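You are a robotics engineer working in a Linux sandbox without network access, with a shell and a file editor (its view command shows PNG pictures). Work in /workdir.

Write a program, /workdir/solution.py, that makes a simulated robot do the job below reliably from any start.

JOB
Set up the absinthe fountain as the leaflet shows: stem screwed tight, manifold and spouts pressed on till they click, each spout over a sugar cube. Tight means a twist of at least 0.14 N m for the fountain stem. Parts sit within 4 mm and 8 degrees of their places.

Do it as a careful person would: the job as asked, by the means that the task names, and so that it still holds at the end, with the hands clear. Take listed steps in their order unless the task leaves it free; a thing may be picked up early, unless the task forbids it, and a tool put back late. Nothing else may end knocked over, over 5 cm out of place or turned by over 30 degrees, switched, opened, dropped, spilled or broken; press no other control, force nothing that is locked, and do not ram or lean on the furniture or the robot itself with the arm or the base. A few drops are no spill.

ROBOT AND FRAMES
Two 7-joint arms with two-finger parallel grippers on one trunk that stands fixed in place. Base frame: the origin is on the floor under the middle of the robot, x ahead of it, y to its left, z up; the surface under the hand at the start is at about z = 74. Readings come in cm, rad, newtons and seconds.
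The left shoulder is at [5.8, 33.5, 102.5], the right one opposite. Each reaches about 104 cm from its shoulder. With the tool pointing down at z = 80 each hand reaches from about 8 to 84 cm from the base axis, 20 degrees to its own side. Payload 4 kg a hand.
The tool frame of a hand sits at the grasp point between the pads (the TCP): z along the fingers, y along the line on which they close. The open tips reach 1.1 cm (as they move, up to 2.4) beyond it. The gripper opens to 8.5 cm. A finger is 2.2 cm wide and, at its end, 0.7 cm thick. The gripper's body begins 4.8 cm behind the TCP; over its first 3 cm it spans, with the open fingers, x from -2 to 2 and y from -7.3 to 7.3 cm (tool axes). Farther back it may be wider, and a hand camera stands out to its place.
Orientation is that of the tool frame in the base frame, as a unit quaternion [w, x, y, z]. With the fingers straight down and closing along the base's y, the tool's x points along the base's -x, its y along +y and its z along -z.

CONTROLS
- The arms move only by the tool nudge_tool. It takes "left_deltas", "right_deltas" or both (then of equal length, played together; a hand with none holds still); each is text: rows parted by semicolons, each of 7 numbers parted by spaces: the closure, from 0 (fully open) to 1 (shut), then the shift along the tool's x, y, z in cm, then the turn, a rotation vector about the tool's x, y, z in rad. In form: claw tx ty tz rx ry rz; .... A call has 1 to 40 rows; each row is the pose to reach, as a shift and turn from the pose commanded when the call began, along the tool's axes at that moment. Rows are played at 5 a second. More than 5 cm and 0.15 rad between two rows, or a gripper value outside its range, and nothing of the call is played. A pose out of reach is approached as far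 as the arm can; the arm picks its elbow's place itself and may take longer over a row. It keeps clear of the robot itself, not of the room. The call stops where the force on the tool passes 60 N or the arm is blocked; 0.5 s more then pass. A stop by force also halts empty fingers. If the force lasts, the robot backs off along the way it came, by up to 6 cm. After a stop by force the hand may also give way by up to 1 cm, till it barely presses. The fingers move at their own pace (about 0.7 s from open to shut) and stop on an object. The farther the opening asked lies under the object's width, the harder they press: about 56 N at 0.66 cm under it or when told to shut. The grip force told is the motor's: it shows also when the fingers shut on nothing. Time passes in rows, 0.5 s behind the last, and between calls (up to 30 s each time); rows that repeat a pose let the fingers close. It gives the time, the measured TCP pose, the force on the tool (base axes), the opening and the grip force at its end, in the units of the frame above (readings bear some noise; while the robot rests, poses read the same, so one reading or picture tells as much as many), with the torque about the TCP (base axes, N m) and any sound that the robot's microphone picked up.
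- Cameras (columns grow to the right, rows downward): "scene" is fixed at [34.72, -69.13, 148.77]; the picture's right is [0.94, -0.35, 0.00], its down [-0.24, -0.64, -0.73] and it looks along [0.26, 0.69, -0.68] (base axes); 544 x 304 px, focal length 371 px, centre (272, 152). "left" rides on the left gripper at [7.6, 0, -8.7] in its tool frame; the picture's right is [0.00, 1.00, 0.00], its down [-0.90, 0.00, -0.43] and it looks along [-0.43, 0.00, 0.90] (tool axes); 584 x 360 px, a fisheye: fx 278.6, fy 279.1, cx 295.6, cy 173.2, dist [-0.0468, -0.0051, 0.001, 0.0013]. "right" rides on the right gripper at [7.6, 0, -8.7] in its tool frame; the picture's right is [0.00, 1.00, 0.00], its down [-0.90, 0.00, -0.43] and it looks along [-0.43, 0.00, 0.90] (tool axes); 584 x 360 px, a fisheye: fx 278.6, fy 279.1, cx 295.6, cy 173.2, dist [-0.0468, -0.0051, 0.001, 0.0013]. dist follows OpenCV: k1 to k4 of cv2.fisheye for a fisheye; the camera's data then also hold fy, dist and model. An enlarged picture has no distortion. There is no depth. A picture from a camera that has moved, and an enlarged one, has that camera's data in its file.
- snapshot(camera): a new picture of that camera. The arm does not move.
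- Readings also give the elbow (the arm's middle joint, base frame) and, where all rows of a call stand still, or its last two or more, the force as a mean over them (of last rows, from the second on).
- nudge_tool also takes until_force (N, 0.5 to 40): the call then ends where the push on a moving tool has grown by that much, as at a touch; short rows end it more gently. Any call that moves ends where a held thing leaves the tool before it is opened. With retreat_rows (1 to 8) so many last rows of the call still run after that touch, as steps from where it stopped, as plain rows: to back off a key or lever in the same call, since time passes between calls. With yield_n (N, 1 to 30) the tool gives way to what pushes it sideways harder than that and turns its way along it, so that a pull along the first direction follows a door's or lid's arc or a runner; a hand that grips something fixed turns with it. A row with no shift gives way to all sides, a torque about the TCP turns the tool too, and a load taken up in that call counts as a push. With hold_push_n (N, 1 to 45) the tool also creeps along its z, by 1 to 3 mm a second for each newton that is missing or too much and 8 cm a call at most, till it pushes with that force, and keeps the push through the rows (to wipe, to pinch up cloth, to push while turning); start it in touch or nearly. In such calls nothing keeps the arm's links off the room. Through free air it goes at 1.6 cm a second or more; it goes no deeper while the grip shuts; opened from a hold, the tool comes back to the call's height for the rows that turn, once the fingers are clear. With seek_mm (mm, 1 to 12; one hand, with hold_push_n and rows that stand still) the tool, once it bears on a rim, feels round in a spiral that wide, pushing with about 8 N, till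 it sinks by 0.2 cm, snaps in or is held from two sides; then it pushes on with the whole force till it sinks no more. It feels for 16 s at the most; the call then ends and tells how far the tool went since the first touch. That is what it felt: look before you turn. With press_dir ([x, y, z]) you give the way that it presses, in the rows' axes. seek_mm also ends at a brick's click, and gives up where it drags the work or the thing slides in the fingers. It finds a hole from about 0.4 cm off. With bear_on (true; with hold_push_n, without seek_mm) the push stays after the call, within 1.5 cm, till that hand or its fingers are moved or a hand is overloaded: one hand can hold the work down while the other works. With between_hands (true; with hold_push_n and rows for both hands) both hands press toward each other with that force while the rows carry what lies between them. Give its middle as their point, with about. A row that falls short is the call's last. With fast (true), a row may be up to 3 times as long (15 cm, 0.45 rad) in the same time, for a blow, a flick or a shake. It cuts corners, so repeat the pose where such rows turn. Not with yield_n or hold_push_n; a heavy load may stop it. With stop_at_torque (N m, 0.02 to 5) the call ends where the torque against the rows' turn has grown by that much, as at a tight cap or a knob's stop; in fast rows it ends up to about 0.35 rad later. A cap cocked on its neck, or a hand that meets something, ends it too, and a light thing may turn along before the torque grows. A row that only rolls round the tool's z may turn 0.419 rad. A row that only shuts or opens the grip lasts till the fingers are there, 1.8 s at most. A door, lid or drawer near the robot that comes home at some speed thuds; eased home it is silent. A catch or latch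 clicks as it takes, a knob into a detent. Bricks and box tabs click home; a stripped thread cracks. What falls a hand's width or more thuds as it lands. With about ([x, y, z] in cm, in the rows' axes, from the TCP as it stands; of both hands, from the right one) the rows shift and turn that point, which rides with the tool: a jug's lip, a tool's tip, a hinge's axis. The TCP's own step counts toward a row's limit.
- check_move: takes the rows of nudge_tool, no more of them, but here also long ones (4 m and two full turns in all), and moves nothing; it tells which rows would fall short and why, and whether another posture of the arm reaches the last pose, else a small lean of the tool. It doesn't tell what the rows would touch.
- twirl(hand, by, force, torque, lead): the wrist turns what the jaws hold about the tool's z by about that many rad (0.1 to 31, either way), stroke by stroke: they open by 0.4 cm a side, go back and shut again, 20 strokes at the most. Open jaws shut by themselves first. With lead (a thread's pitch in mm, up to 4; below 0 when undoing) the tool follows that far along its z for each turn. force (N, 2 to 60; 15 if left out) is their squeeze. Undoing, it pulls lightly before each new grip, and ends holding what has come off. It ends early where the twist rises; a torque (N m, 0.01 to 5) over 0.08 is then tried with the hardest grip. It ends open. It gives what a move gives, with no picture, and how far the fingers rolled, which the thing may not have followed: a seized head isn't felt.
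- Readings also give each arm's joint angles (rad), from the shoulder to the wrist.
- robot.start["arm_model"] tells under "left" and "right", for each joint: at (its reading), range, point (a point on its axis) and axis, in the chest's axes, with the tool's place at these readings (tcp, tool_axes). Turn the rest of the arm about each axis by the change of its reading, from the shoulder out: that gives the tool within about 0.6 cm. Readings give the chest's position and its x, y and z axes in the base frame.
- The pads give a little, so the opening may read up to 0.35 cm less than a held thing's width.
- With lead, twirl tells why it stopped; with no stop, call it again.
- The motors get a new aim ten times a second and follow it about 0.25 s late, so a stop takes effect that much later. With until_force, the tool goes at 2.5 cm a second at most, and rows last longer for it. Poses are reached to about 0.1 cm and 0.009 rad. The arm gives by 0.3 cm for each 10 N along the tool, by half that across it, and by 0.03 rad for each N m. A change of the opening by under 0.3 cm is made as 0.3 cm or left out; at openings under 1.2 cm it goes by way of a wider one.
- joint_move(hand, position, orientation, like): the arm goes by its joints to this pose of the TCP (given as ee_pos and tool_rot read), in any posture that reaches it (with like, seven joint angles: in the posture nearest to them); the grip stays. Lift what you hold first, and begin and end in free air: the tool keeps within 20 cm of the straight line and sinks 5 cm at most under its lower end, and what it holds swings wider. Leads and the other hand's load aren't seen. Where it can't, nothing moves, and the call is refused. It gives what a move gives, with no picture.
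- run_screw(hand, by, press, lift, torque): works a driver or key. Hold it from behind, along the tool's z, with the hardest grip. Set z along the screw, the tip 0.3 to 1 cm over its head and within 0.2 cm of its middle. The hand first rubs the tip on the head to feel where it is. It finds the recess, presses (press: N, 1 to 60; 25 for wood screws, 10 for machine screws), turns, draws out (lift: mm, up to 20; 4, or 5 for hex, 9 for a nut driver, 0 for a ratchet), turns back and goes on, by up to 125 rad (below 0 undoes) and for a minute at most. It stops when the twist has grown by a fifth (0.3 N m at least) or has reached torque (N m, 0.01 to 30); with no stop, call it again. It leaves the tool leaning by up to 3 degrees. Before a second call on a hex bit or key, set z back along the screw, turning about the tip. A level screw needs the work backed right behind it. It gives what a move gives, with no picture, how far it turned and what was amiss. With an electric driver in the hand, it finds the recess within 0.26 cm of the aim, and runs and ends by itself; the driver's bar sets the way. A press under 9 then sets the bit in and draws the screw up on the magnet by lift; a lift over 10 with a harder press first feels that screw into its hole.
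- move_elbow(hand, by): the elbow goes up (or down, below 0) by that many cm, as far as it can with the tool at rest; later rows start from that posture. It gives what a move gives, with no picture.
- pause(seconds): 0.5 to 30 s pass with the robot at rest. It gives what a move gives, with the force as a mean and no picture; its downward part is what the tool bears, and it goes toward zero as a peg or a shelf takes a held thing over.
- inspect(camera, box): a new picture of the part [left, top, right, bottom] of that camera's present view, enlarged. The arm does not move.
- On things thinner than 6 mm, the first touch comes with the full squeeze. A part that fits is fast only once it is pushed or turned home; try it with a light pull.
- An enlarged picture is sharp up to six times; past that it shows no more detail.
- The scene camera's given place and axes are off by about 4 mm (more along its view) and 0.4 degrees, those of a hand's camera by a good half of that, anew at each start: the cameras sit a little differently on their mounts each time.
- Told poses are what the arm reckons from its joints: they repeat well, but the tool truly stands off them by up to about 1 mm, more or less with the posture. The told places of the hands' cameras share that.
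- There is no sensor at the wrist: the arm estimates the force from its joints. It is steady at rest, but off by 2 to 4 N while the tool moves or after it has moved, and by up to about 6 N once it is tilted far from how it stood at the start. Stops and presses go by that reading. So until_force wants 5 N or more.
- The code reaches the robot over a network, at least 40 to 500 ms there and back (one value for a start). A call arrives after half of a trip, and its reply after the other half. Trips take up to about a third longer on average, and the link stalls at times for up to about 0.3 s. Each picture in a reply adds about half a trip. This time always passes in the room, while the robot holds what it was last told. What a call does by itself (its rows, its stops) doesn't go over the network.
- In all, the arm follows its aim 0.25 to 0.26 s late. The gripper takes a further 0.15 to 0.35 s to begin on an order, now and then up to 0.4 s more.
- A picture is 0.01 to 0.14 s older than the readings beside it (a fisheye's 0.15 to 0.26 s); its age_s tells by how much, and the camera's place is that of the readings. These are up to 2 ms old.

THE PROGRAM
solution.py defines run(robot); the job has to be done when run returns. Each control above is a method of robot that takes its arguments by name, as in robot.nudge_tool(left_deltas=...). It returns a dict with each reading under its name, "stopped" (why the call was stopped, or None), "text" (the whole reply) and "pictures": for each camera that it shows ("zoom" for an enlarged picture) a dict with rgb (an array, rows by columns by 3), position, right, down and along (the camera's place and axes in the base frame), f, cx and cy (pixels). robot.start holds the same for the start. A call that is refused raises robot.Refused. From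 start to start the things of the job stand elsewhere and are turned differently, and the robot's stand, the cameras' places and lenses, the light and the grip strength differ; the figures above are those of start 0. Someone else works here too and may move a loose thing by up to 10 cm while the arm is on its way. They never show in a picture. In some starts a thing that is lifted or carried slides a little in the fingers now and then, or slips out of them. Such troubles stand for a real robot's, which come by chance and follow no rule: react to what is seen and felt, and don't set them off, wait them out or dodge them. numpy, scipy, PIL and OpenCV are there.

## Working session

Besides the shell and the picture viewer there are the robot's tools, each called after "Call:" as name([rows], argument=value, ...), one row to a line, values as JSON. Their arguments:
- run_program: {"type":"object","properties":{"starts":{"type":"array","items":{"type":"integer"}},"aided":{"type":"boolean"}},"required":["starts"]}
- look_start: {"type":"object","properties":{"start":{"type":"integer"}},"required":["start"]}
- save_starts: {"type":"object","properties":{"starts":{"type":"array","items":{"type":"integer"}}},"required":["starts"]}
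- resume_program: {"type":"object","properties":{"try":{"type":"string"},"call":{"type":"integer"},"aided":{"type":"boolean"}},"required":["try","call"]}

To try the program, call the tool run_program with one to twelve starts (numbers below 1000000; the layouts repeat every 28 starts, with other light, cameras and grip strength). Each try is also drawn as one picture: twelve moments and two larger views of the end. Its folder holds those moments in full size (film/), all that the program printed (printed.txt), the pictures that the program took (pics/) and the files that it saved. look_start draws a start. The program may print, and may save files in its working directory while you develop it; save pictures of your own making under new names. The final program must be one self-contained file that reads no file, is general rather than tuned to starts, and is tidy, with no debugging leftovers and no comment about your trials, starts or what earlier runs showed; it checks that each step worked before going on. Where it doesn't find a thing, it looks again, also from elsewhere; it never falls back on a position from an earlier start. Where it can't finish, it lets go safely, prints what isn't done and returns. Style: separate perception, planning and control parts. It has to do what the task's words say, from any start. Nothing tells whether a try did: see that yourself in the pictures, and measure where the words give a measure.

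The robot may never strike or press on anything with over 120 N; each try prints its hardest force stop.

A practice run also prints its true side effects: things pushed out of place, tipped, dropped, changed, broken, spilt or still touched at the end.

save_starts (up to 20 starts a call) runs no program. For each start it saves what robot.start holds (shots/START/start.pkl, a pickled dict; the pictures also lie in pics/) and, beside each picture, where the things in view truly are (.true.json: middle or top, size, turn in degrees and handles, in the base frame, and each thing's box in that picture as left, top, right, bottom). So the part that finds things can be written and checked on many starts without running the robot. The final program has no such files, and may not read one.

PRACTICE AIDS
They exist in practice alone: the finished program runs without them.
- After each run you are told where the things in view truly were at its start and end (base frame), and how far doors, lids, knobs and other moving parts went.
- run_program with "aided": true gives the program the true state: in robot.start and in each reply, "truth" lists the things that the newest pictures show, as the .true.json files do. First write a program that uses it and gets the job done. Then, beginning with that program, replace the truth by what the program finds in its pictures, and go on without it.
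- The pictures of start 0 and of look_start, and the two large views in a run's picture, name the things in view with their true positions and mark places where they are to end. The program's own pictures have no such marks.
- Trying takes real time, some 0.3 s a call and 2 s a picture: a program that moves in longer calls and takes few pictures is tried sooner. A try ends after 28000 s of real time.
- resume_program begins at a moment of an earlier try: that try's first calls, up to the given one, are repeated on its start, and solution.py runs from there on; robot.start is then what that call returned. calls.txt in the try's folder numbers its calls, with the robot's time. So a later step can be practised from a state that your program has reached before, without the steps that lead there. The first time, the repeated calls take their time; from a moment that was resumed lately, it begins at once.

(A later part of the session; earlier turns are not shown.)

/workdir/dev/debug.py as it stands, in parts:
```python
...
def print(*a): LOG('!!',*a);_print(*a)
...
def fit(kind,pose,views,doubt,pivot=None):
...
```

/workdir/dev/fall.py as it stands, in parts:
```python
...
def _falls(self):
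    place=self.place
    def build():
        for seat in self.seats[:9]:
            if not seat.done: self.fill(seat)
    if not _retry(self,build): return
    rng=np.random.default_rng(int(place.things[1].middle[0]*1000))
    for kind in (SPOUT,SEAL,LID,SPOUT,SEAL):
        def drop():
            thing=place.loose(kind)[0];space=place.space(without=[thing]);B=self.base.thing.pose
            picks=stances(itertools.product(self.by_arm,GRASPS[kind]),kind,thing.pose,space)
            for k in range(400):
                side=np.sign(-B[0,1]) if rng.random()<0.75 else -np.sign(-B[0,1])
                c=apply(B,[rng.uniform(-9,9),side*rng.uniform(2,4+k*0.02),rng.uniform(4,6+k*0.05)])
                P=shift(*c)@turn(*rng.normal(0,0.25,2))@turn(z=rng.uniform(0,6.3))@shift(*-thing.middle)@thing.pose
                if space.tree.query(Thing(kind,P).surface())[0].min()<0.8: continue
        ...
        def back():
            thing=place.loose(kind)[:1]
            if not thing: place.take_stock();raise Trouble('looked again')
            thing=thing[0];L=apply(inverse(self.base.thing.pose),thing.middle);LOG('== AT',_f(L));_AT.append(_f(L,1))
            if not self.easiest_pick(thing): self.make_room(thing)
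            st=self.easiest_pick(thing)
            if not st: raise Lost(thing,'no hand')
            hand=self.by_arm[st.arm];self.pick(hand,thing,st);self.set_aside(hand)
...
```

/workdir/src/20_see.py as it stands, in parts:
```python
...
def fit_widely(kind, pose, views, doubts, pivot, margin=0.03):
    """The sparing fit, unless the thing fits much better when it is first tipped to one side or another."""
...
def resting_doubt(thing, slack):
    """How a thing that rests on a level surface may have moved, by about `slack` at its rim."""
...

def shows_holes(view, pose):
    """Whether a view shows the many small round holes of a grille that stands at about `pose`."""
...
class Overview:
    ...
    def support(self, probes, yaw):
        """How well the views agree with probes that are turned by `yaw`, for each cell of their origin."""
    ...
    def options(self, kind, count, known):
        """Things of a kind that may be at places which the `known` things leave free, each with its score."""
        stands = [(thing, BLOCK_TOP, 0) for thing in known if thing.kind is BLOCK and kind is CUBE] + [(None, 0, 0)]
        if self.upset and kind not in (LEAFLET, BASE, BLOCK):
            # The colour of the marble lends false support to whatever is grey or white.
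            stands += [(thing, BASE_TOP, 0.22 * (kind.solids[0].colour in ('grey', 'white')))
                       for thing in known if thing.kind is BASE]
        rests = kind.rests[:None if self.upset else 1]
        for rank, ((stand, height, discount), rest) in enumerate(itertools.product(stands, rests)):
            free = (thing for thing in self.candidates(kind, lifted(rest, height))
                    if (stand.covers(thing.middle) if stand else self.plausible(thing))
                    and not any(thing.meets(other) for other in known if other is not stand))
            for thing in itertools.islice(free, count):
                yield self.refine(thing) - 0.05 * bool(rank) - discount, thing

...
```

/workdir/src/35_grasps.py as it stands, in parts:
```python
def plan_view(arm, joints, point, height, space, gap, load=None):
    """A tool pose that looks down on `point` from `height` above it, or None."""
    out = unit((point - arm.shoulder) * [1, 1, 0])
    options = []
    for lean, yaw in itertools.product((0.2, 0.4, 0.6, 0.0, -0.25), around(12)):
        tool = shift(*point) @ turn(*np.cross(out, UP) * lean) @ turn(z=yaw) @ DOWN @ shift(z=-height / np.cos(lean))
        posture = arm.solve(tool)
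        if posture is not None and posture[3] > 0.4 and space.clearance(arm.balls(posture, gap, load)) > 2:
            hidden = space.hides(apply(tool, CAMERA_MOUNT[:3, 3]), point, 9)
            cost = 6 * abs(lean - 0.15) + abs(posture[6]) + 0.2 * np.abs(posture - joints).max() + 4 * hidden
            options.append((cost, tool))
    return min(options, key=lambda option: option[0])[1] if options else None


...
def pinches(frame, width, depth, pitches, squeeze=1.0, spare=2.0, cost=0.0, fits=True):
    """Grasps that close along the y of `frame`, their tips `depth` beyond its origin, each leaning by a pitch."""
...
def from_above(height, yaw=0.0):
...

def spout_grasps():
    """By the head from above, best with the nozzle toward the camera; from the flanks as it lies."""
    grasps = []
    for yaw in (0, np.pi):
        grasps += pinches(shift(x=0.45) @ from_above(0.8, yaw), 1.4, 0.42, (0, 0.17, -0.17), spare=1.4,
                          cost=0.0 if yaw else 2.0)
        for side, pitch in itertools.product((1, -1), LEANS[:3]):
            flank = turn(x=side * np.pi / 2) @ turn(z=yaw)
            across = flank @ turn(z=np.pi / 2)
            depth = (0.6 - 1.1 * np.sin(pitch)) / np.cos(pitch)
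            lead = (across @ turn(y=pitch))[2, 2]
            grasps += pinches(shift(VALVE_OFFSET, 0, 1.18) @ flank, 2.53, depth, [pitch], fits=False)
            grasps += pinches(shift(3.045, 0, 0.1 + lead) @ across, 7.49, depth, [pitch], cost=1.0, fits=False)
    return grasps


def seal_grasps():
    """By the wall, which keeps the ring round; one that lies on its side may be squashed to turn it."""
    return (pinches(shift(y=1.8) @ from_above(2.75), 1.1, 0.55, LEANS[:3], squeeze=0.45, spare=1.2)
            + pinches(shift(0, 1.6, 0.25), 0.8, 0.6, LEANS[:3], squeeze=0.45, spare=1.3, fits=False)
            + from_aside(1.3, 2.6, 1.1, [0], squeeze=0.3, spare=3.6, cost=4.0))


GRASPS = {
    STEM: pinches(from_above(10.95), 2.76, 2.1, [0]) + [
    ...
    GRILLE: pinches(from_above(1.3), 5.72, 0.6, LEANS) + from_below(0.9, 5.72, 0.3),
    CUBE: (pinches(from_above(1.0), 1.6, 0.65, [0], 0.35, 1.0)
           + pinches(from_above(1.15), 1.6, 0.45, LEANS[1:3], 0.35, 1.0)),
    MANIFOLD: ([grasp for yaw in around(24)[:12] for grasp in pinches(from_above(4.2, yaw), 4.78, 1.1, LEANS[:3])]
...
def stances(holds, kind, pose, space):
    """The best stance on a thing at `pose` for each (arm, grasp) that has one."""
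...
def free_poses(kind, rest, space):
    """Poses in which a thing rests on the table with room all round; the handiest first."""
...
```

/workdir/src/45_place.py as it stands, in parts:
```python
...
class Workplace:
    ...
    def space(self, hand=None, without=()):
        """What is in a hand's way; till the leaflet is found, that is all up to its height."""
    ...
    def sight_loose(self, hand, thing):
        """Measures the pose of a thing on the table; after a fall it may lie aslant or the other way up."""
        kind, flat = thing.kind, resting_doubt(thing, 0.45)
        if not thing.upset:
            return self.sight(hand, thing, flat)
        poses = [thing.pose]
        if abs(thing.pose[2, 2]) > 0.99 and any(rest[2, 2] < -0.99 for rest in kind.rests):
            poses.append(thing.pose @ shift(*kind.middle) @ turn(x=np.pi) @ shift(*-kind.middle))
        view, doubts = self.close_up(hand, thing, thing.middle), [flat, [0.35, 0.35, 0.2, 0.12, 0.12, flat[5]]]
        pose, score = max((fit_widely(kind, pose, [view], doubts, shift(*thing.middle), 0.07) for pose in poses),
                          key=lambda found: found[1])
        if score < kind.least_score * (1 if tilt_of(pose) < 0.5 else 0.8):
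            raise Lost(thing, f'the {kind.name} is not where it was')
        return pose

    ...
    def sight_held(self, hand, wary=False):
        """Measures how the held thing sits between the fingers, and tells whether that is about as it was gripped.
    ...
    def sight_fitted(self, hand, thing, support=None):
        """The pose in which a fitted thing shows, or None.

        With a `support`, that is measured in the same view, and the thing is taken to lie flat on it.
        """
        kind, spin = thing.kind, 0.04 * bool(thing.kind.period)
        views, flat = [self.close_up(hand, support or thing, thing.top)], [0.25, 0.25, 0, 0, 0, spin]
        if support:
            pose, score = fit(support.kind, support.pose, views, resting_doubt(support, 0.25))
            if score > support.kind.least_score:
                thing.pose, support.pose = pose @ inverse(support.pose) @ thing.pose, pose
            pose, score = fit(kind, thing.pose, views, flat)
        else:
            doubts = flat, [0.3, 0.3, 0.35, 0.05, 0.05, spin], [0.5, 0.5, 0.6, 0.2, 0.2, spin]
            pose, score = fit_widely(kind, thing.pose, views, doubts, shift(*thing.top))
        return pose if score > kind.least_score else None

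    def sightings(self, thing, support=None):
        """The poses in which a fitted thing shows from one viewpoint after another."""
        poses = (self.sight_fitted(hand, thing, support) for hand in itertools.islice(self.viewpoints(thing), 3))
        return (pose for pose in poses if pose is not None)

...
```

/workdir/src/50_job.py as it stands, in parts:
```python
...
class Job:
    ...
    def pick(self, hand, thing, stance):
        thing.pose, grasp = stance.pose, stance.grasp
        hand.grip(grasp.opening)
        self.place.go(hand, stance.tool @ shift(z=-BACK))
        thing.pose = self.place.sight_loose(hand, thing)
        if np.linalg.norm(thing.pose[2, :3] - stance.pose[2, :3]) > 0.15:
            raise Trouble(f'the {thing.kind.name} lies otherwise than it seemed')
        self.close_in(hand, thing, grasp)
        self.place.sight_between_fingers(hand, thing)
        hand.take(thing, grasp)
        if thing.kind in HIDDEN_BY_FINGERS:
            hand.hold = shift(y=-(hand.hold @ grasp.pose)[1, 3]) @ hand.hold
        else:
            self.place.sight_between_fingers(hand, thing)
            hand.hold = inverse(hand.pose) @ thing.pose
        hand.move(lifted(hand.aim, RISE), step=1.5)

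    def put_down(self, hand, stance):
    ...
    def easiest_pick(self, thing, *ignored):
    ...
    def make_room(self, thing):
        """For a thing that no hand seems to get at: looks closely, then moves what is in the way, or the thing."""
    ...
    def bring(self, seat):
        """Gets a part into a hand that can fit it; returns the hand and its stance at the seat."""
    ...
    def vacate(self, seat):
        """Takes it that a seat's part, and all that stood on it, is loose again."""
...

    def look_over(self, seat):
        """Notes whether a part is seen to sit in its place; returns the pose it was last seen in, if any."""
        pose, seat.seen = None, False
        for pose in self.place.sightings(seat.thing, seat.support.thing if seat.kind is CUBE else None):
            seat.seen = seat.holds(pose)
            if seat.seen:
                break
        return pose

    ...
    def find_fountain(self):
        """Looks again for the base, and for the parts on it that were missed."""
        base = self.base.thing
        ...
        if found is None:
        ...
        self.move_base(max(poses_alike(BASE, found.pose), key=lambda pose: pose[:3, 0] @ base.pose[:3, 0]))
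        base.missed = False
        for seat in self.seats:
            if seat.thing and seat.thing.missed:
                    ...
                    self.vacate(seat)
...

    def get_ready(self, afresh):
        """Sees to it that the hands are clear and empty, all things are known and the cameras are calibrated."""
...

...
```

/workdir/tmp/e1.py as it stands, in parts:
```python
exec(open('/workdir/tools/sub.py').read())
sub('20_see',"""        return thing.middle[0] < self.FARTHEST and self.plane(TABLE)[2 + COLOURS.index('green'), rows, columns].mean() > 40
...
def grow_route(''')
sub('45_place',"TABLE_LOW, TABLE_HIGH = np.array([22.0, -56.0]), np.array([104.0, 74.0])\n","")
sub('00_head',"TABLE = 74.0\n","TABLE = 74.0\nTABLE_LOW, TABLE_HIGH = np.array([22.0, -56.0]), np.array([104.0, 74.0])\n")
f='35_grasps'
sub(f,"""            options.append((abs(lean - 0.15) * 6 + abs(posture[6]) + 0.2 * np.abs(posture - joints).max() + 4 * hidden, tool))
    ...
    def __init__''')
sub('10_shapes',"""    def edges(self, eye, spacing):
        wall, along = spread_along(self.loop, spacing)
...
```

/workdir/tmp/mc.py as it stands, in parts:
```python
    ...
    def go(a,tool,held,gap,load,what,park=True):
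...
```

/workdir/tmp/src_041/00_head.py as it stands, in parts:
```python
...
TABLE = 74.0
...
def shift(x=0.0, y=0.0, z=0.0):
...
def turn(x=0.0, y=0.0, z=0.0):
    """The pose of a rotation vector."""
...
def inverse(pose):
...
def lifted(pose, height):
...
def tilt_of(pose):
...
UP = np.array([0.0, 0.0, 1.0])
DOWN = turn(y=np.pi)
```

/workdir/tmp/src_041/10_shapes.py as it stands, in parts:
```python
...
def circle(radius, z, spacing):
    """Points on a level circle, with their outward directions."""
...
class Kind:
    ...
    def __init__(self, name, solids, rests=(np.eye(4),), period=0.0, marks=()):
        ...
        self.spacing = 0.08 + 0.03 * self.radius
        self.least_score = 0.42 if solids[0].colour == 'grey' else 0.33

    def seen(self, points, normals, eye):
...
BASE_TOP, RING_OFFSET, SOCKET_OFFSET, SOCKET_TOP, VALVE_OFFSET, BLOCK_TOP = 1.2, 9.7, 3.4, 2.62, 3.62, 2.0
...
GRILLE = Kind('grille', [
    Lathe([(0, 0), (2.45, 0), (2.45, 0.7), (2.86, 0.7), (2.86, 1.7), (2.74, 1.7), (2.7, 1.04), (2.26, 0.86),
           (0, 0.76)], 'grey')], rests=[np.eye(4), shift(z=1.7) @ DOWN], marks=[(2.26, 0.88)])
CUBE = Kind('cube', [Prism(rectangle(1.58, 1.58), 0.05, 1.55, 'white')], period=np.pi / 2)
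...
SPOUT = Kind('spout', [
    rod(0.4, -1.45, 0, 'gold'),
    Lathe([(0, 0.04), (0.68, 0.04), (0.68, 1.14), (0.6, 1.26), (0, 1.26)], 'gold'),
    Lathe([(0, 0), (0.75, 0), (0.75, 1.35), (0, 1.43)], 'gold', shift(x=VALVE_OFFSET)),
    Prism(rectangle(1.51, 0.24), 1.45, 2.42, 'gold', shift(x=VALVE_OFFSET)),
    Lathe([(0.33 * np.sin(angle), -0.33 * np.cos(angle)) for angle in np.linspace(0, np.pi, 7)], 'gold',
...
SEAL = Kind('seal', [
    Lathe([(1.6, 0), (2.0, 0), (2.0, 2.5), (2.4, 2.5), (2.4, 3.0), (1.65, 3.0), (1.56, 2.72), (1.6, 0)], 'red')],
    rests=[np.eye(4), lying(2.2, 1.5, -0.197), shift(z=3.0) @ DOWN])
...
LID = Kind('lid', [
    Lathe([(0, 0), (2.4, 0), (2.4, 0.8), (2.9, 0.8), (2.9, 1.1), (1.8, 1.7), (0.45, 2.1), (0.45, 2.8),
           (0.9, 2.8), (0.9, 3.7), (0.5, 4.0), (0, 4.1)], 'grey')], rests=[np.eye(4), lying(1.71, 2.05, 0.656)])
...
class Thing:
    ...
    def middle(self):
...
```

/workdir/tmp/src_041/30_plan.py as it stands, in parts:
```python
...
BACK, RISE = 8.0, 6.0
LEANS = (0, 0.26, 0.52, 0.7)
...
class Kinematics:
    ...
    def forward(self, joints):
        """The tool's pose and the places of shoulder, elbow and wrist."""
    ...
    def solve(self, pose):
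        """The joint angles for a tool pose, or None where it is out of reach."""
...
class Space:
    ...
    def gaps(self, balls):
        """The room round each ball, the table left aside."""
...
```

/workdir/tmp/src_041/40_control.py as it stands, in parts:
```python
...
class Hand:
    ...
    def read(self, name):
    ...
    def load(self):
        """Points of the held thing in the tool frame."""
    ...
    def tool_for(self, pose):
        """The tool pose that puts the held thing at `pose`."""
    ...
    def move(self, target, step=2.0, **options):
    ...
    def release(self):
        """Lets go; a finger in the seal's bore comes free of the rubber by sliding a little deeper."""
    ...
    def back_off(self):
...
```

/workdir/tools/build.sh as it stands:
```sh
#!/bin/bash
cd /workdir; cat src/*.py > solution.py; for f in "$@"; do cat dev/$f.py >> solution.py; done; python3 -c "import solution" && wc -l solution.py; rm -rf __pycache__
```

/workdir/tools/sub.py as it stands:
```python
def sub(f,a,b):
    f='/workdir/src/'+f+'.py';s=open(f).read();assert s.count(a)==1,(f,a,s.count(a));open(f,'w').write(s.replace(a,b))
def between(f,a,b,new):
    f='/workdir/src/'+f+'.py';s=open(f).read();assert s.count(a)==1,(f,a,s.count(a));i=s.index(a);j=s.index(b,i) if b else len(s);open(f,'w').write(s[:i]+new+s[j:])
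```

```bash
cd /workdir; python3 - <<'E'
exec(open('/workdir/tools/sub.py').read())
# colour attribute
sub('10_shapes',"""        self.least_score = 0.42 if solids[0].colour == 'grey' else 0.33
""","""        self.colour = solids[0].colour
        self.least_score = 0.42 if self.colour == 'grey' else 0.33
""")
sub('20_see',"0.22 * (kind.solids[0].colour in ('grey', 'white'))","0.22 * (kind.colour in ('grey', 'white'))")
sub('45_place',"        if score < kind.least_score * (1 if tilt_of(pose) < 0.5 else 0.8):","        if score < (0.26 if kind.colour == 'clear' and tilt_of(pose) > 0.5 else 0.42):")
# cube grasp
sub('35_grasps',"""    CUBE: (pinches(from_above(1.0), 1.6, 0.65, [0], 0.35, 1.0)
           + pinches(from_above(1.15), 1.6, 0.45, LEANS[1:3], 0.35, 1.0)),""","""    CUBE: (pinches(from_above(1.1), 1.6, 0.48, [0], 0.35, 0.85)
           + pinches(from_above(1.2), 1.6, 0.33, LEANS[1:3], 0.35, 0.85)),""")
# fitted grille needs holes
between('45_place',"        if support:\n            pose, score = fit(support.kind","    def sightings(",'''        if support:
            pose, score = fit(support.kind, support.pose, views, resting_doubt(support, 0.25))
            if score > support.kind.least_score:
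                thing.pose, support.pose = pose @ inverse(support.pose) @ thing.pose, pose
            pose, score = fit(kind, thing.pose, views, flat)
        else:
            doubts = flat, [0.3, 0.3, 0.35, 0.05, 0.05, spin], [0.5, 0.5, 0.6, 0.2, 0.2, spin]
            pose, score = fit_widely(kind, thing.pose, views, doubts, shift(*thing.top))
        if kind in (GRILLE, CUBE) and not shows_holes(views[0], support.pose if support else pose):
            return None  # The rim of a bare glass would pass for a grille.
        return pose if score > kind.least_score else None

''')
sub('50_job','''    def look_over(self, seat):
        """Notes whether a part is seen to sit in its place; returns the pose it was last seen in, if any."""
        pose, seat.seen = None, False
        for pose in self.place.sightings(seat.thing, seat.support.thing if seat.kind is CUBE else None):
''','''    def sightings(self, seat):
        return self.place.sightings(seat.thing, seat.support.thing if seat.kind is CUBE else None)

    def look_over(self, seat):
        """Notes whether a part is seen to sit in its place; returns the pose it was last seen in, if any."""
        pose, seat.seen = None, False
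        for pose in self.sightings(seat):
''')
between('50_job',"        base.missed = False\n","    def get_ready(",'''        for seat in reversed(self.seats):
            if seat.thing and seat.thing.missed:
                seat.thing.missed = next(self.sightings(seat), None) is None
                if seat.thing.missed:
                    self.vacate(seat)
                    seat.support.thing.missed = True
        base.missed = False

''')
sub('50_job','"""Looks again for the base, and for the parts on it that were missed."""','"""Looks again for the base, for the parts on it that were missed and, if one is gone, for what it stood on."""')
# slanted lift
sub('30_plan','''def plan_view(arm,''','''def plan_lift(arm, joints, space, gap, load):
    """The way in which a hand lifts its load: straight up, or slanting out from under what hangs over it."""
    def room(way, shares):
        return min(space.gaps(balls + [*way * share, 0]).min() for share in shares)

    balls, tool = arm.balls(joints, gap, load), arm.forward(joints)[0]
    if room(RISE * UP, (0.5, 0.75, 1)) > -0.1:
        return RISE * UP
    ways = [way for aside in (3, 6) for way in circle(aside, RISE, aside / 2)[0]
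            if arm.solve(shift(*way) @ tool) is not None]
    return max(ways + [RISE * UP], key=lambda way: room(way, (0.25, 0.5, 0.75, 1)))


def plan_view(arm,''')
sub('50_job',"        hand.move(lifted(hand.aim, RISE), step=1.5)\n","        way = plan_lift(hand.arm, hand.joints, self.place.space(), hand.gap, hand.load())\n        hand.move(shift(*way) @ hand.aim, step=1.5)\n")
between('35_grasps','def spout_grasps():','def seal_grasps','''def spout_grasps():
    """By the head from above, best with the nozzle toward the camera; from the flanks as it lies.

    There it is taken across the valve or from end to end; in a tight corner also across one of its ends.
    """
    def from_flank(frame, width, depth, pitch, **options):
        return pinches(frame, width, (depth - 1.1 * np.sin(pitch)) / np.cos(pitch), [pitch], fits=False, **options)

    grasps = []
    for yaw in (0, np.pi):
        grasps += pinches(shift(x=0.45) @ from_above(0.8, yaw), 1.4, 0.42, (0, 0.17, -0.17), spare=1.4,
                          cost=0.0 if yaw else 2.0)
        for side, (pitch, steeper) in itertools.product((1, -1), zip(LEANS, (0, 0.4, 0.8))):
            flank = turn(x=side * np.pi / 2) @ turn(z=yaw)
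            across = flank @ turn(z=np.pi / 2)
            lead = (across @ turn(y=pitch))[2, 2]
            grasps += from_flank(shift(VALVE_OFFSET, 0, 1.18) @ flank, 2.53, 0.6, pitch)
            grasps += from_flank(shift(3.045, 0, 0.1 + lead) @ across, 7.49, 0.6, pitch, cost=1.0)
            for x, z, width, cost in ((VALVE_OFFSET, 1.18, 2.53, 3.0), (0, -0.1, 2.71, 4.0), (6.1, -0.06, 2.08, 5.0)):
                grasps += from_flank(shift(x, 0, z) @ flank, width, 0.5, steeper, spare=1.2, cost=cost)
    return grasps


''')
E
python3 - <<'E'
s=open('/workdir/dev/fall.py').read()
s=s.replace("for kind in (SPOUT,SEAL,LID,SPOUT,SEAL):","for kind in (SPOUT,SEAL,SPOUT,SPOUT,LID,SPOUT):")
s=s.replace("            if not self.easiest_pick(thing): self.make_room(thing)\n","""            if kind is SPOUT:
                hand,st=self.bring(self.seats[9]);T=hand.held
                spot=free_poses(kind,kind.rests[0],place.space())[0]
                place.go(hand,shift(*spot[:2,3],TABLE+7)@turn(z=np.pi)@DOWN@shift(x=0) if 0 else shift(*(spot[:3,3]-T.middle)[:2],TABLE+4-T.middle[2])@hand.aim)
                hand.release();hand.back_off();T.missed=True;return
            if not self.easiest_pick(thing): self.make_room(thing)
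""").replace("hand,st=self.bring(self.seats[9]);T=hand.held\n","hand,st=self.bring(self.seats[9]);T=hand.held;place.go(hand,lifted(hand.tool_for(st.pose),RISE));print('  in hand',place.sight_held(hand))\n")
s=s.replace("place.go(hand,shift(*spot[:2,3],TABLE+7)@turn(z=np.pi)@DOWN@shift(x=0) if 0 else shift(*(spot[:3,3]-T.middle)[:2],TABLE+4-T.middle[2])@hand.aim)","place.go(hand,next(lifted(s.tool,1.5) for P in free_poses(kind,shift(z=1.45),place.space()) for s in stances([(hand.arm,hand.grasp)],kind,P,place.space()).values()))")
s=s.replace("                spot=free_poses(kind,kind.rests[0],place.space())[0]\n","")
open('/workdir/dev/fall.py','w').write(s)
E
tools/build.sh debug fall; awk 'length>120' src/*.py; sed -i "s/sets={'now':GRASPS\[SPOUT\].*/sets={'now':GRASPS[SPOUT]}/" tmp/pb3.py; (python3 tmp/pb3.py 1 > tmp/a.txt & python3 tmp/mc.py 5 200 > tmp/b.txt; wait); cat tmp/a.txt; tail -5 tmp/b.txt | cut -c1-250; sed -n 40,70p tmp/mc.py
```

```text
2248 solution.py
['now'] [ 3 21] cum [ 3 21]
23 [54. 15.] 82 ['no hand gets at the stem [82. 56. 76.]']
57 [54. 19.] 35 ['no hand gets at the stem [78. 49. 76.]']
34 jobs; grown 19
            if X.meeting:
                g,t=X.meeting;go(g.arm,g.tool,th,g.grasp.width,ld(g),k.name+' give');go(t.arm,t.tool@shift(z=-BACK),th,t.grasp.opening,None,k.name+' take',False)
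                at(t.arm,t.tool);at(g.arm,g.tool@shift(z=-BACK))
            s=X.place;sp=Space([t for t in T if t is not th])
            lk=plan_lookout(s.arm,s.tool,seat.goal[:3,3],sp,s.grasp.width,ld(s)) if X.final else lifted(s.tool,RISE)
            if X.final and np.allclose(lk,lifted(s.tool,RISE)): bad.append('nolookout '+k.name)
            go(s.arm,lk,th,s.grasp.width,ld(s),k.name+' place');at(s.arm,s.tool@shift(z=-BACK));th.pose=s.pose
            if X.final: break
        except Trouble as e: bad.append(str(e)+f' {th.middle.round(0)}')
        th.pose=seat.goal;th.fitted=True;seat.thing=th
        if k in TOUCHES and not stances(itertools.product(arms,TOUCHES[k]),k,th.pose,Space([t for t in T if t is not th])): bad.append('nopress '+k.name)
    return bad,base.thing.pose
if __name__=='__main__':
  t0=time.time();n=0
  for seed in range(int(sys.argv[1]),9999,2):
    bad,B=job(seed);n+=1
    if bad: print(seed,B[:2,3].round(0),round(np.degrees(yaw_of(B))),bad,flush=True)
    if time.time()-t0>float(sys.argv[2]): break
  print(n,'jobs; grown',G[0])Traceback (most recent call last):
  File "<stdin>", line 50, in <module>
  File "<string>", line 2, in sub
AssertionError: ('/workdir/src/30_plan.py', 'def plan_view(arm,', 0)
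```

```bash
cd /workdir; ls; wc -l src/*.py; grep -n "def plan_view\|def plan_lookout\|def spout_grasps\|def circle\|def lifted\|RISE" src/*.py
```

```text
dev
pics
runs
shots
solution.py
src
start0
tmp
tools
   104 src/00_head.py
   278 src/10_shapes.py
   383 src/20_see.py
   202 src/30_plan.py
   294 src/35_grasps.py
   190 src/40_control.py
   237 src/45_place.py
   429 src/50_job.py
  2117 total
src/00_head.py:69:def lifted(pose, height):
src/10_shapes.py:13:def circle(radius, z, spacing):
src/30_plan.py:4:BACK, RISE = 8.0, 6.0
src/35_grasps.py:1:def plan_view(arm, joints, point, height, space, gap, load=None):
src/35_grasps.py:15:def plan_lookout(arm, tool, point, space, gap, load):
src/35_grasps.py:18:    for margin, back, rise, yaw, aside in itertools.product((1.2, 0), (6, 3, 0), (RISE, RISE + 4), (0, 0.6, -0.6),
src/35_grasps.py:27:    return lifted(tool, RISE)
src/35_grasps.py:67:def spout_grasps():
src/35_grasps.py:137:    for pose in (lifted(tool, RISE), tool, tool @ shift(z=-BACK)):
src/35_grasps.py:144:    ways = [0 * UP, 2 * UP, RISE * UP, *np.outer((-2, -5, -BACK), tool[:3, 2])]
src/50_job.py:101:        hand.move(lifted(hand.aim, RISE), step=1.5)
src/50_job.py:105:        self.place.go(hand, lifted(hand.tool_for(stance.pose), RISE))
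src/50_job.py:222:        hand.move(lifted(hand.tool_for(seat.goal @ spin), RISE))
src/50_job.py:274:        self.place.go(hand, lifted(stance.tool, RISE))
src/50_job.py:285:        hand.withdraw(lifted(hand.aim, RISE))
src/50_job.py:338:            hand.withdraw(lifted(hand.aim, RISE) if hand.held else hand.aim @ shift(z=-BACK))
```

```bash
cd /workdir; cat src/35_grasps.py
```

```text
def plan_view(arm, joints, point, height, space, gap, load=None):
    """A tool pose that looks down on `point` from `height` above it, or None."""
    out = unit((point - arm.shoulder) * [1, 1, 0])
    options = []
    for lean, yaw in itertools.product((0.2, 0.4, 0.6, 0.0, -0.25), around(12)):
        tool = shift(*point) @ turn(*np.cross(out, UP) * lean) @ turn(z=yaw) @ DOWN @ shift(z=-height / np.cos(lean))
        posture = arm.solve(tool)
        if posture is not None and posture[3] > 0.4 and space.clearance(arm.balls(posture, gap, load)) > 2:
            hidden = space.hides(apply(tool, CAMERA_MOUNT[:3, 3]), point, 9)
            cost = 6 * abs(lean - 0.15) + abs(posture[6]) + 0.2 * np.abs(posture - joints).max() + 4 * hidden
            options.append((cost, tool))
    return min(options, key=lambda option: option[0])[1] if options else None


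def plan_lookout(arm, tool, point, space, gap, load):
    """A pose near `tool` from which the camera sees `point` past the load."""
    outward, axis = unit(tool[:3, 0] * [1, 1, 0]), shift(*point)
    for margin, back, rise, yaw, aside in itertools.product((1.2, 0), (6, 3, 0), (RISE, RISE + 4), (0, 0.6, -0.6),
                                                            (0, 3.5, -3.5)):
        way = rise * UP - back * outward + aside * np.cross(UP, outward)
        lookout = axis @ turn(z=yaw) @ shift(*way) @ inverse(axis) @ tool
        posture = arm.solve(lookout)
        sightline = np.linspace(CAMERA_MOUNT[:3, 3], apply(inverse(lookout), point), 40)
        if (posture is not None and cKDTree(load).query(sightline)[0].min() > margin
                and space.clearance(arm.balls(posture, gap, load)) > 2):
            return lookout
    return lifted(tool, RISE)


@dataclass(eq=False)
class Grasp:
    """A way to hold a thing: `pose` is the tool's in the thing's frame."""
    pose: np.ndarray
    width: float
    squeeze: float
    opening: float
    cost: float
    fits: bool


def pinches(frame, width, depth, pitches, squeeze=1.0, spare=2.0, cost=0.0, fits=True):
    """Grasps that close along the y of `frame`, their tips `depth` beyond its origin, each leaning by a pitch."""
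    return [Grasp(frame @ turn(y=pitch) @ shift(z=depth - tip_reach(width)), width, squeeze,
                  min(FULL_GAP, width + spare), cost + 3 * abs(pitch), fits and abs(pitch) < 0.55) for pitch in pitches]


def touches(frames, gap):
    """Ways to set the fingertips, `gap` apart, on the origin of each frame; leaning, they touch with their corners."""
    return [Grasp(frame @ turn(y=pitch) @ shift(1.1 * bool(pitch), 0, -tip_reach(gap)), gap, 0, gap, 5 * pitch, True)
            for frame in frames for pitch in LEANS[:3]]


def from_above(height, yaw=0.0):
    return shift(z=height) @ turn(z=yaw) @ DOWN


def from_aside(height, width, depth, pitches=LEANS[:3], yaws=(0,), **options):
    """Grasps across a thing's axis, with the camera toward its foot or its top; they serve to turn it upright."""
    return [grasp for yaw, roll in itertools.product(yaws, (0, np.pi)) for grasp in pinches(
        shift(z=height) @ turn(z=yaw) @ turn(y=np.pi / 2) @ turn(z=roll), width, depth, pitches, fits=False, **options)]


def from_below(height, width, depth):
    return pinches(shift(z=height), width, depth, LEANS[:3], fits=False)


def spout_grasps():
    """By the head from above, best with the nozzle toward the camera; from the flanks as it lies."""
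    grasps = []
    for yaw in (0, np.pi):
        grasps += pinches(shift(x=0.45) @ from_above(0.8, yaw), 1.4, 0.42, (0, 0.17, -0.17), spare=1.4,
                          cost=0.0 if yaw else 2.0)
        for side, pitch in itertools.product((1, -1), LEANS[:3]):
            flank = turn(x=side * np.pi / 2) @ turn(z=yaw)
            across = flank @ turn(z=np.pi / 2)
            depth = (0.6 - 1.1 * np.sin(pitch)) / np.cos(pitch)
            lead = (across @ turn(y=pitch))[2, 2]
            grasps += pinches(shift(VALVE_OFFSET, 0, 1.18) @ flank, 2.53, depth, [pitch], fits=False)
            grasps += pinches(shift(3.045, 0, 0.1 + lead) @ across, 7.49, depth, [pitch], cost=1.0, fits=False)
    return grasps


def seal_grasps():
    """By the wall, which keeps the ring round; one that lies on its side may be squashed to turn it."""
    return (pinches(shift(y=1.8) @ from_above(2.75), 1.1, 0.55, LEANS[:3], squeeze=0.45, spare=1.2)
            + pinches(shift(0, 1.6, 0.25), 0.8, 0.6, LEANS[:3], squeeze=0.45, spare=1.3, fits=False)
            + from_aside(1.3, 2.6, 1.1, [0], squeeze=0.3, spare=3.6, cost=4.0))


GRASPS = {
    STEM: pinches(from_above(10.95), 2.76, 2.1, [0]) + [
        grasp for depth, cost in ((1.3, 0), (0.85, 0.5), (0.6, 1))
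        for grasp in from_aside(5.4, 2.6, depth, spare=2.4, cost=cost)],
    GLASS: pinches(from_above(8.5), 5.6, 1.6, LEANS, squeeze=0.5) + from_aside(3.2, 3.3, 1.0, squeeze=0.6, spare=3.0),
    GRILLE: pinches(from_above(1.3), 5.72, 0.6, LEANS) + from_below(0.9, 5.72, 0.3),
    CUBE: (pinches(from_above(1.1), 1.6, 0.48, [0], 0.35, 0.85)
           + pinches(from_above(1.2), 1.6, 0.33, LEANS[1:3], 0.35, 0.85)),
    MANIFOLD: ([grasp for yaw in around(24)[:12] for grasp in pinches(from_above(4.2, yaw), 4.78, 1.1, LEANS[:3])]
               + from_aside(4.2, 4.78, 1.0, (-0.26, 0, 0.26), [np.pi / 2]) + from_below(2.9, 4.78, 0.9)),
    SPOUT: spout_grasps(),
    SEAL: seal_grasps(),
    GLOBE: pinches(from_above(10.4), 5.64, 0.7, LEANS, squeeze=0.5),
    LID: pinches(from_above(3.25), 1.8, 0.8, LEANS) + from_aside(0.95, 5.8, 1.0, (-0.52, -0.26, 0.26, 0.52)),
}
TOUCHES = {
    MANIFOLD: touches([from_above(5.0, yaw) for yaw in around(12)[:6]], 3.75),
    SPOUT: touches([shift(x=0.45) @ from_above(1.26, yaw) for yaw in (0, np.pi)], 0.0),
    SEAL: touches([from_above(3.0)], 2.9),
}


@dataclass(eq=False)
class Stance:
    """An arm with a grasp on a thing at `pose`."""
    cost: float
    arm: Kinematics
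    grasp: Grasp
    pose: np.ndarray

    @property
    def tool(self):
        return self.pose @ self.grasp.pose


def poses_alike(kind, pose):
    """The poses in which a thing looks and sits as in this one."""
    return [pose @ turn(z=angle) for angle in around(round(2 * np.pi / kind.period) if kind.period else 24)]


def strain(arm, tool, grasp, space):
    """How awkward it is to come to a tool pose and to lift from it; infinite where it can't be done."""
    tips = [(x, side * (grasp.width / 2 + y), tip_reach(grasp.width))
            for x in (-1.1, 1.1) for y in (0, 0.7) for side in (-1, 1)]
    if tool[2, 2] > (0.4 if tool[2, 3] > TABLE + 12 else -0.6) or apply(tool, tips)[:, 2].min() < TABLE + 0.1:
        return np.inf
    postures = []
    for pose in (lifted(tool, RISE), tool, tool @ shift(z=-BACK)):
        postures.append(arm.solve(pose))
        if postures[-1] is None or np.abs(postures[-1] - postures[0]).max() > 1.0:
            return np.inf
    balls = arm.balls(postures[1], grasp.opening)
    if (balls[:, 2] - balls[:, 3]).min() < TABLE - 0.05:
        return np.inf
    ways = [0 * UP, 2 * UP, RISE * UP, *np.outer((-2, -5, -BACK), tool[:3, 2])]
    room = space.gaps(np.vstack([balls + [*way, 0] for way in ways])).min()
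    if room < 0.05:
        return np.inf
    hidden = space.hides(apply(tool @ shift(z=-BACK), CAMERA_MOUNT[:3, 3]), apply(tool, [0, 0, 2]), 7)
    bend = min(posture[3] for posture in postures)
    return 1.5 * max(0, 1.8 - room) + 5 * max(0, 0.6 - bend) + 0.15 * abs(postures[1][6]) + hidden


def stances(holds, kind, pose, space):
    """The best stance on a thing at `pose` for each (arm, grasp) that has one."""
    found = {}
    for arm, grasp in holds:
        best = min((Stance(grasp.cost + strain(arm, alike @ grasp.pose, grasp, space), arm, grasp, alike)
                    for alike in poses_alike(kind, pose)), key=lambda stance: stance.cost)
        if best.cost < np.inf:
            found[arm, grasp] = best
    return found


def plan_meeting(kind, give, take, space):
    """Where one arm holds a thing out for the other to take: both their stances, or None.

    A thing held from its side is offered upright, one held from below with its top toward the other hand.
    """
    heading = give.grasp.pose[:3, 2]
    if give.arm is take.arm or heading[2] < -0.6:
        return None
    attitudes = [turn(z=-np.arctan2(heading[1], heading[0]))]
    if heading[2] > 0.6:
        attitudes = [turn(y=np.pi / 2) @ turn(z=spin) for spin in around(4)]
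    side = np.sign(give.arm.shoulder[1])
    options = []
    places = itertools.product((16, 22, 28), (40, 48), (0, -10, 10, -20), (0.2, 0.7))
    for (z, x, y, forward), attitude in itertools.product(places, attitudes):
        pose = shift(x, y, TABLE + z) @ turn(z=side * (forward - np.pi / 2)) @ attitude
        postures = [give.arm.solve(pose @ give.grasp.pose @ shift(z=-back)) for back in (0, BACK)]
        if any(posture is None for posture in postures) or np.abs(postures[0] - postures[1]).max() > 1:
            continue
        balls = give.arm.balls(postures[0], give.grasp.width, apply(inverse(give.grasp.pose), kind.surface[::5]))
        if min(space.clearance(balls), space.clearance(give.arm.balls(postures[1], give.grasp.opening))) < 4:
            continue
        beside = space.with_balls(give.arm.balls(postures[0], give.grasp.width))
        for taken in stances([(take.arm, take.grasp)], kind, pose, beside).values():
            options.append((Stance(0, give.arm, give.grasp, pose), taken))
        if len(options) > 3:
            break
    return min(options, key=lambda pair: pair[1].cost, default=None)


@dataclass
class Transfer:
    """A pick and a placing, with a handover between them if `meeting` is given."""
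    pick: Stance
    place: Stance
    meeting: tuple = None
    final: bool = True


def join(kind, picks, places, space):
    """The easiest transfer from one of the picks to one of the places, or None."""
    pairs = sorted(itertools.product(picks.values(), places.values()), key=lambda pair: pair[0].cost + pair[1].cost)
    for pick, place in pairs:
        if pick.arm is place.arm and pick.grasp is place.grasp:
            return Transfer(pick, place)
    for pick, place in pairs:
        meeting = plan_meeting(kind, pick, place, space)
        if meeting:
            return Transfer(pick, place, meeting)
    return None


def free_poses(kind, rest, space):
    """Poses in which a thing rests on the table with room all round; the handiest first."""
    spots = np.array([(x, y, TABLE + 1, kind.radius) for x in range(36, 68, 4) for y in range(-32, 44, 4)], float)
    room = space.gaps(spots)
    order = np.argsort(0.1 * np.hypot(spots[:, 0] - 42, spots[:, 1]) - room.clip(max=5))
    yaws = around(6) if kind.period or abs(rest[2, 2]) < 0.9 else [0]
    return [shift(*spots[k, :2], TABLE) @ turn(z=yaw) @ rest for k in order if room[k] > 1.5 for yaw in yaws][:90]


def plan_setting_aside(arm, grasp, kind, space):
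    """A stance in which an arm can put what it holds on the table."""
    for rest in [*kind.rests, shift(z=-kind.surface[:, 2].min())]:
        for pose in free_poses(kind, rest, space)[:30]:
            for stance in stances([(arm, grasp)], kind, pose, space).values():
                return stance
    raise Trouble(f'there is no room to put the {kind.name} down')


def plan_transfer(arms, thing, goal, space, misgivings):
    """The next transfer that brings a thing to `goal`: there itself, or to a place on the table on the way.

    `misgivings` counts how often each (arm, grasp) has been tried in vain.
    """
    kind = thing.kind
    holds = list(itertools.product(arms, GRASPS[kind]))
    picks = stances(holds, kind, thing.pose, space)
    places = stances([hold for hold in holds if hold[1].fits], kind, goal, space)
    if not picks:
        raise Lost(thing, f'no hand gets at the {kind.name}')
    if not places:
        raise Trouble(f'no hand gets at the place of the {kind.name}')
    for hold, stance in [*picks.items(), *places.items()]:
        stance.cost += 0.4 * misgivings[hold] ** 2
    transfer = join(kind, picks, places, space)
    if transfer:
        return transfer
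    for rest in sorted(kind.rests, key=lambda rest: -rest[2, :3] @ thing.pose[2, :3]):
        for pose in free_poses(kind, rest, space):
            puts = stances(picks, kind, pose, space)
            if puts and join(kind, stances(holds, kind, pose, space), places, space):
                hold = min(puts, key=lambda hold: picks[hold].cost + puts[hold].cost)
                return Transfer(picks[hold], puts[hold], final=False)
    raise Trouble(f'there is no way to bring the {kind.name} to its place')


def free_strokes(thing, space):
    """The level ways in which a thing can slide out to free table, each with its length."""
    surface = thing.surface()
    body = np.c_[surface, np.zeros(len(surface))][surface[:, 2] > surface[:, 2].min() + 0.45]
    for way in circle(1, 0, 0.3)[0]:
        room = np.array([space.gaps(body + [*way * length, 0]).min() for length in range(15)])
        length = np.argmax(room > min(4, room.max() - 0.01))
        if length and room[length] > 2 and room[:length].min() > min(0.2, room[0] - 0.1):
            yield way, length


def plan_rake(arms, thing, space):
    """An arm and the two tool poses between which its shut fingertips push a thing toward free table, or None."""
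    def clear(arm, tool, space):
        postures = (arm.solve(tool @ shift(z=-back)) for back in (0, 2, 4, BACK))
        return all(posture is not None and posture[3] > 0.4 and abs(posture[6]) < 2.5
                   and space.clearance(arm.balls(posture, 0)) > 0.15 for posture in postures)

    offsets, random, options = thing.surface() - thing.middle, np.random.default_rng(0), []
    beside = space.with_balls(np.c_[thing.surface(), np.full(len(offsets), 0.2)])
    for (way, length), arm in itertools.product(list(free_strokes(thing, space)) * 500, arms):
        height, gap, lean = random.uniform(TABLE, thing.top[2] + 0.3), random.uniform(1, 4), random.uniform(-1, 1, 2)
        behind = thing.middle + way * ((offsets[np.abs(offsets @ np.cross(UP, way)) < 1.2] @ way).min() - gap)
        tool = shift(*behind[:2], height) @ turn(*lean) @ turn(z=random.uniform(-np.pi, np.pi)) @ DOWN
        path = [shift(*way * step) @ tool @ shift(z=-tip_reach(0)) for step in np.arange(gap + length)]
        if len(options) < 40 and clear(arm, path[0], beside):
            path = list(itertools.takewhile(lambda tool: clear(arm, tool, space), path))
            short = gap + length - len(path)
            cost = abs(height - thing.middle[2] + 0.3) + np.linalg.norm(lean) + 0.2 * length + 0.6 * short
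            if short < max(length - 3, 0.1):
                options.append((cost, arm, path[0], path[-1]))
    return min(options, key=lambda option: option[0])[1:] if options else None
```

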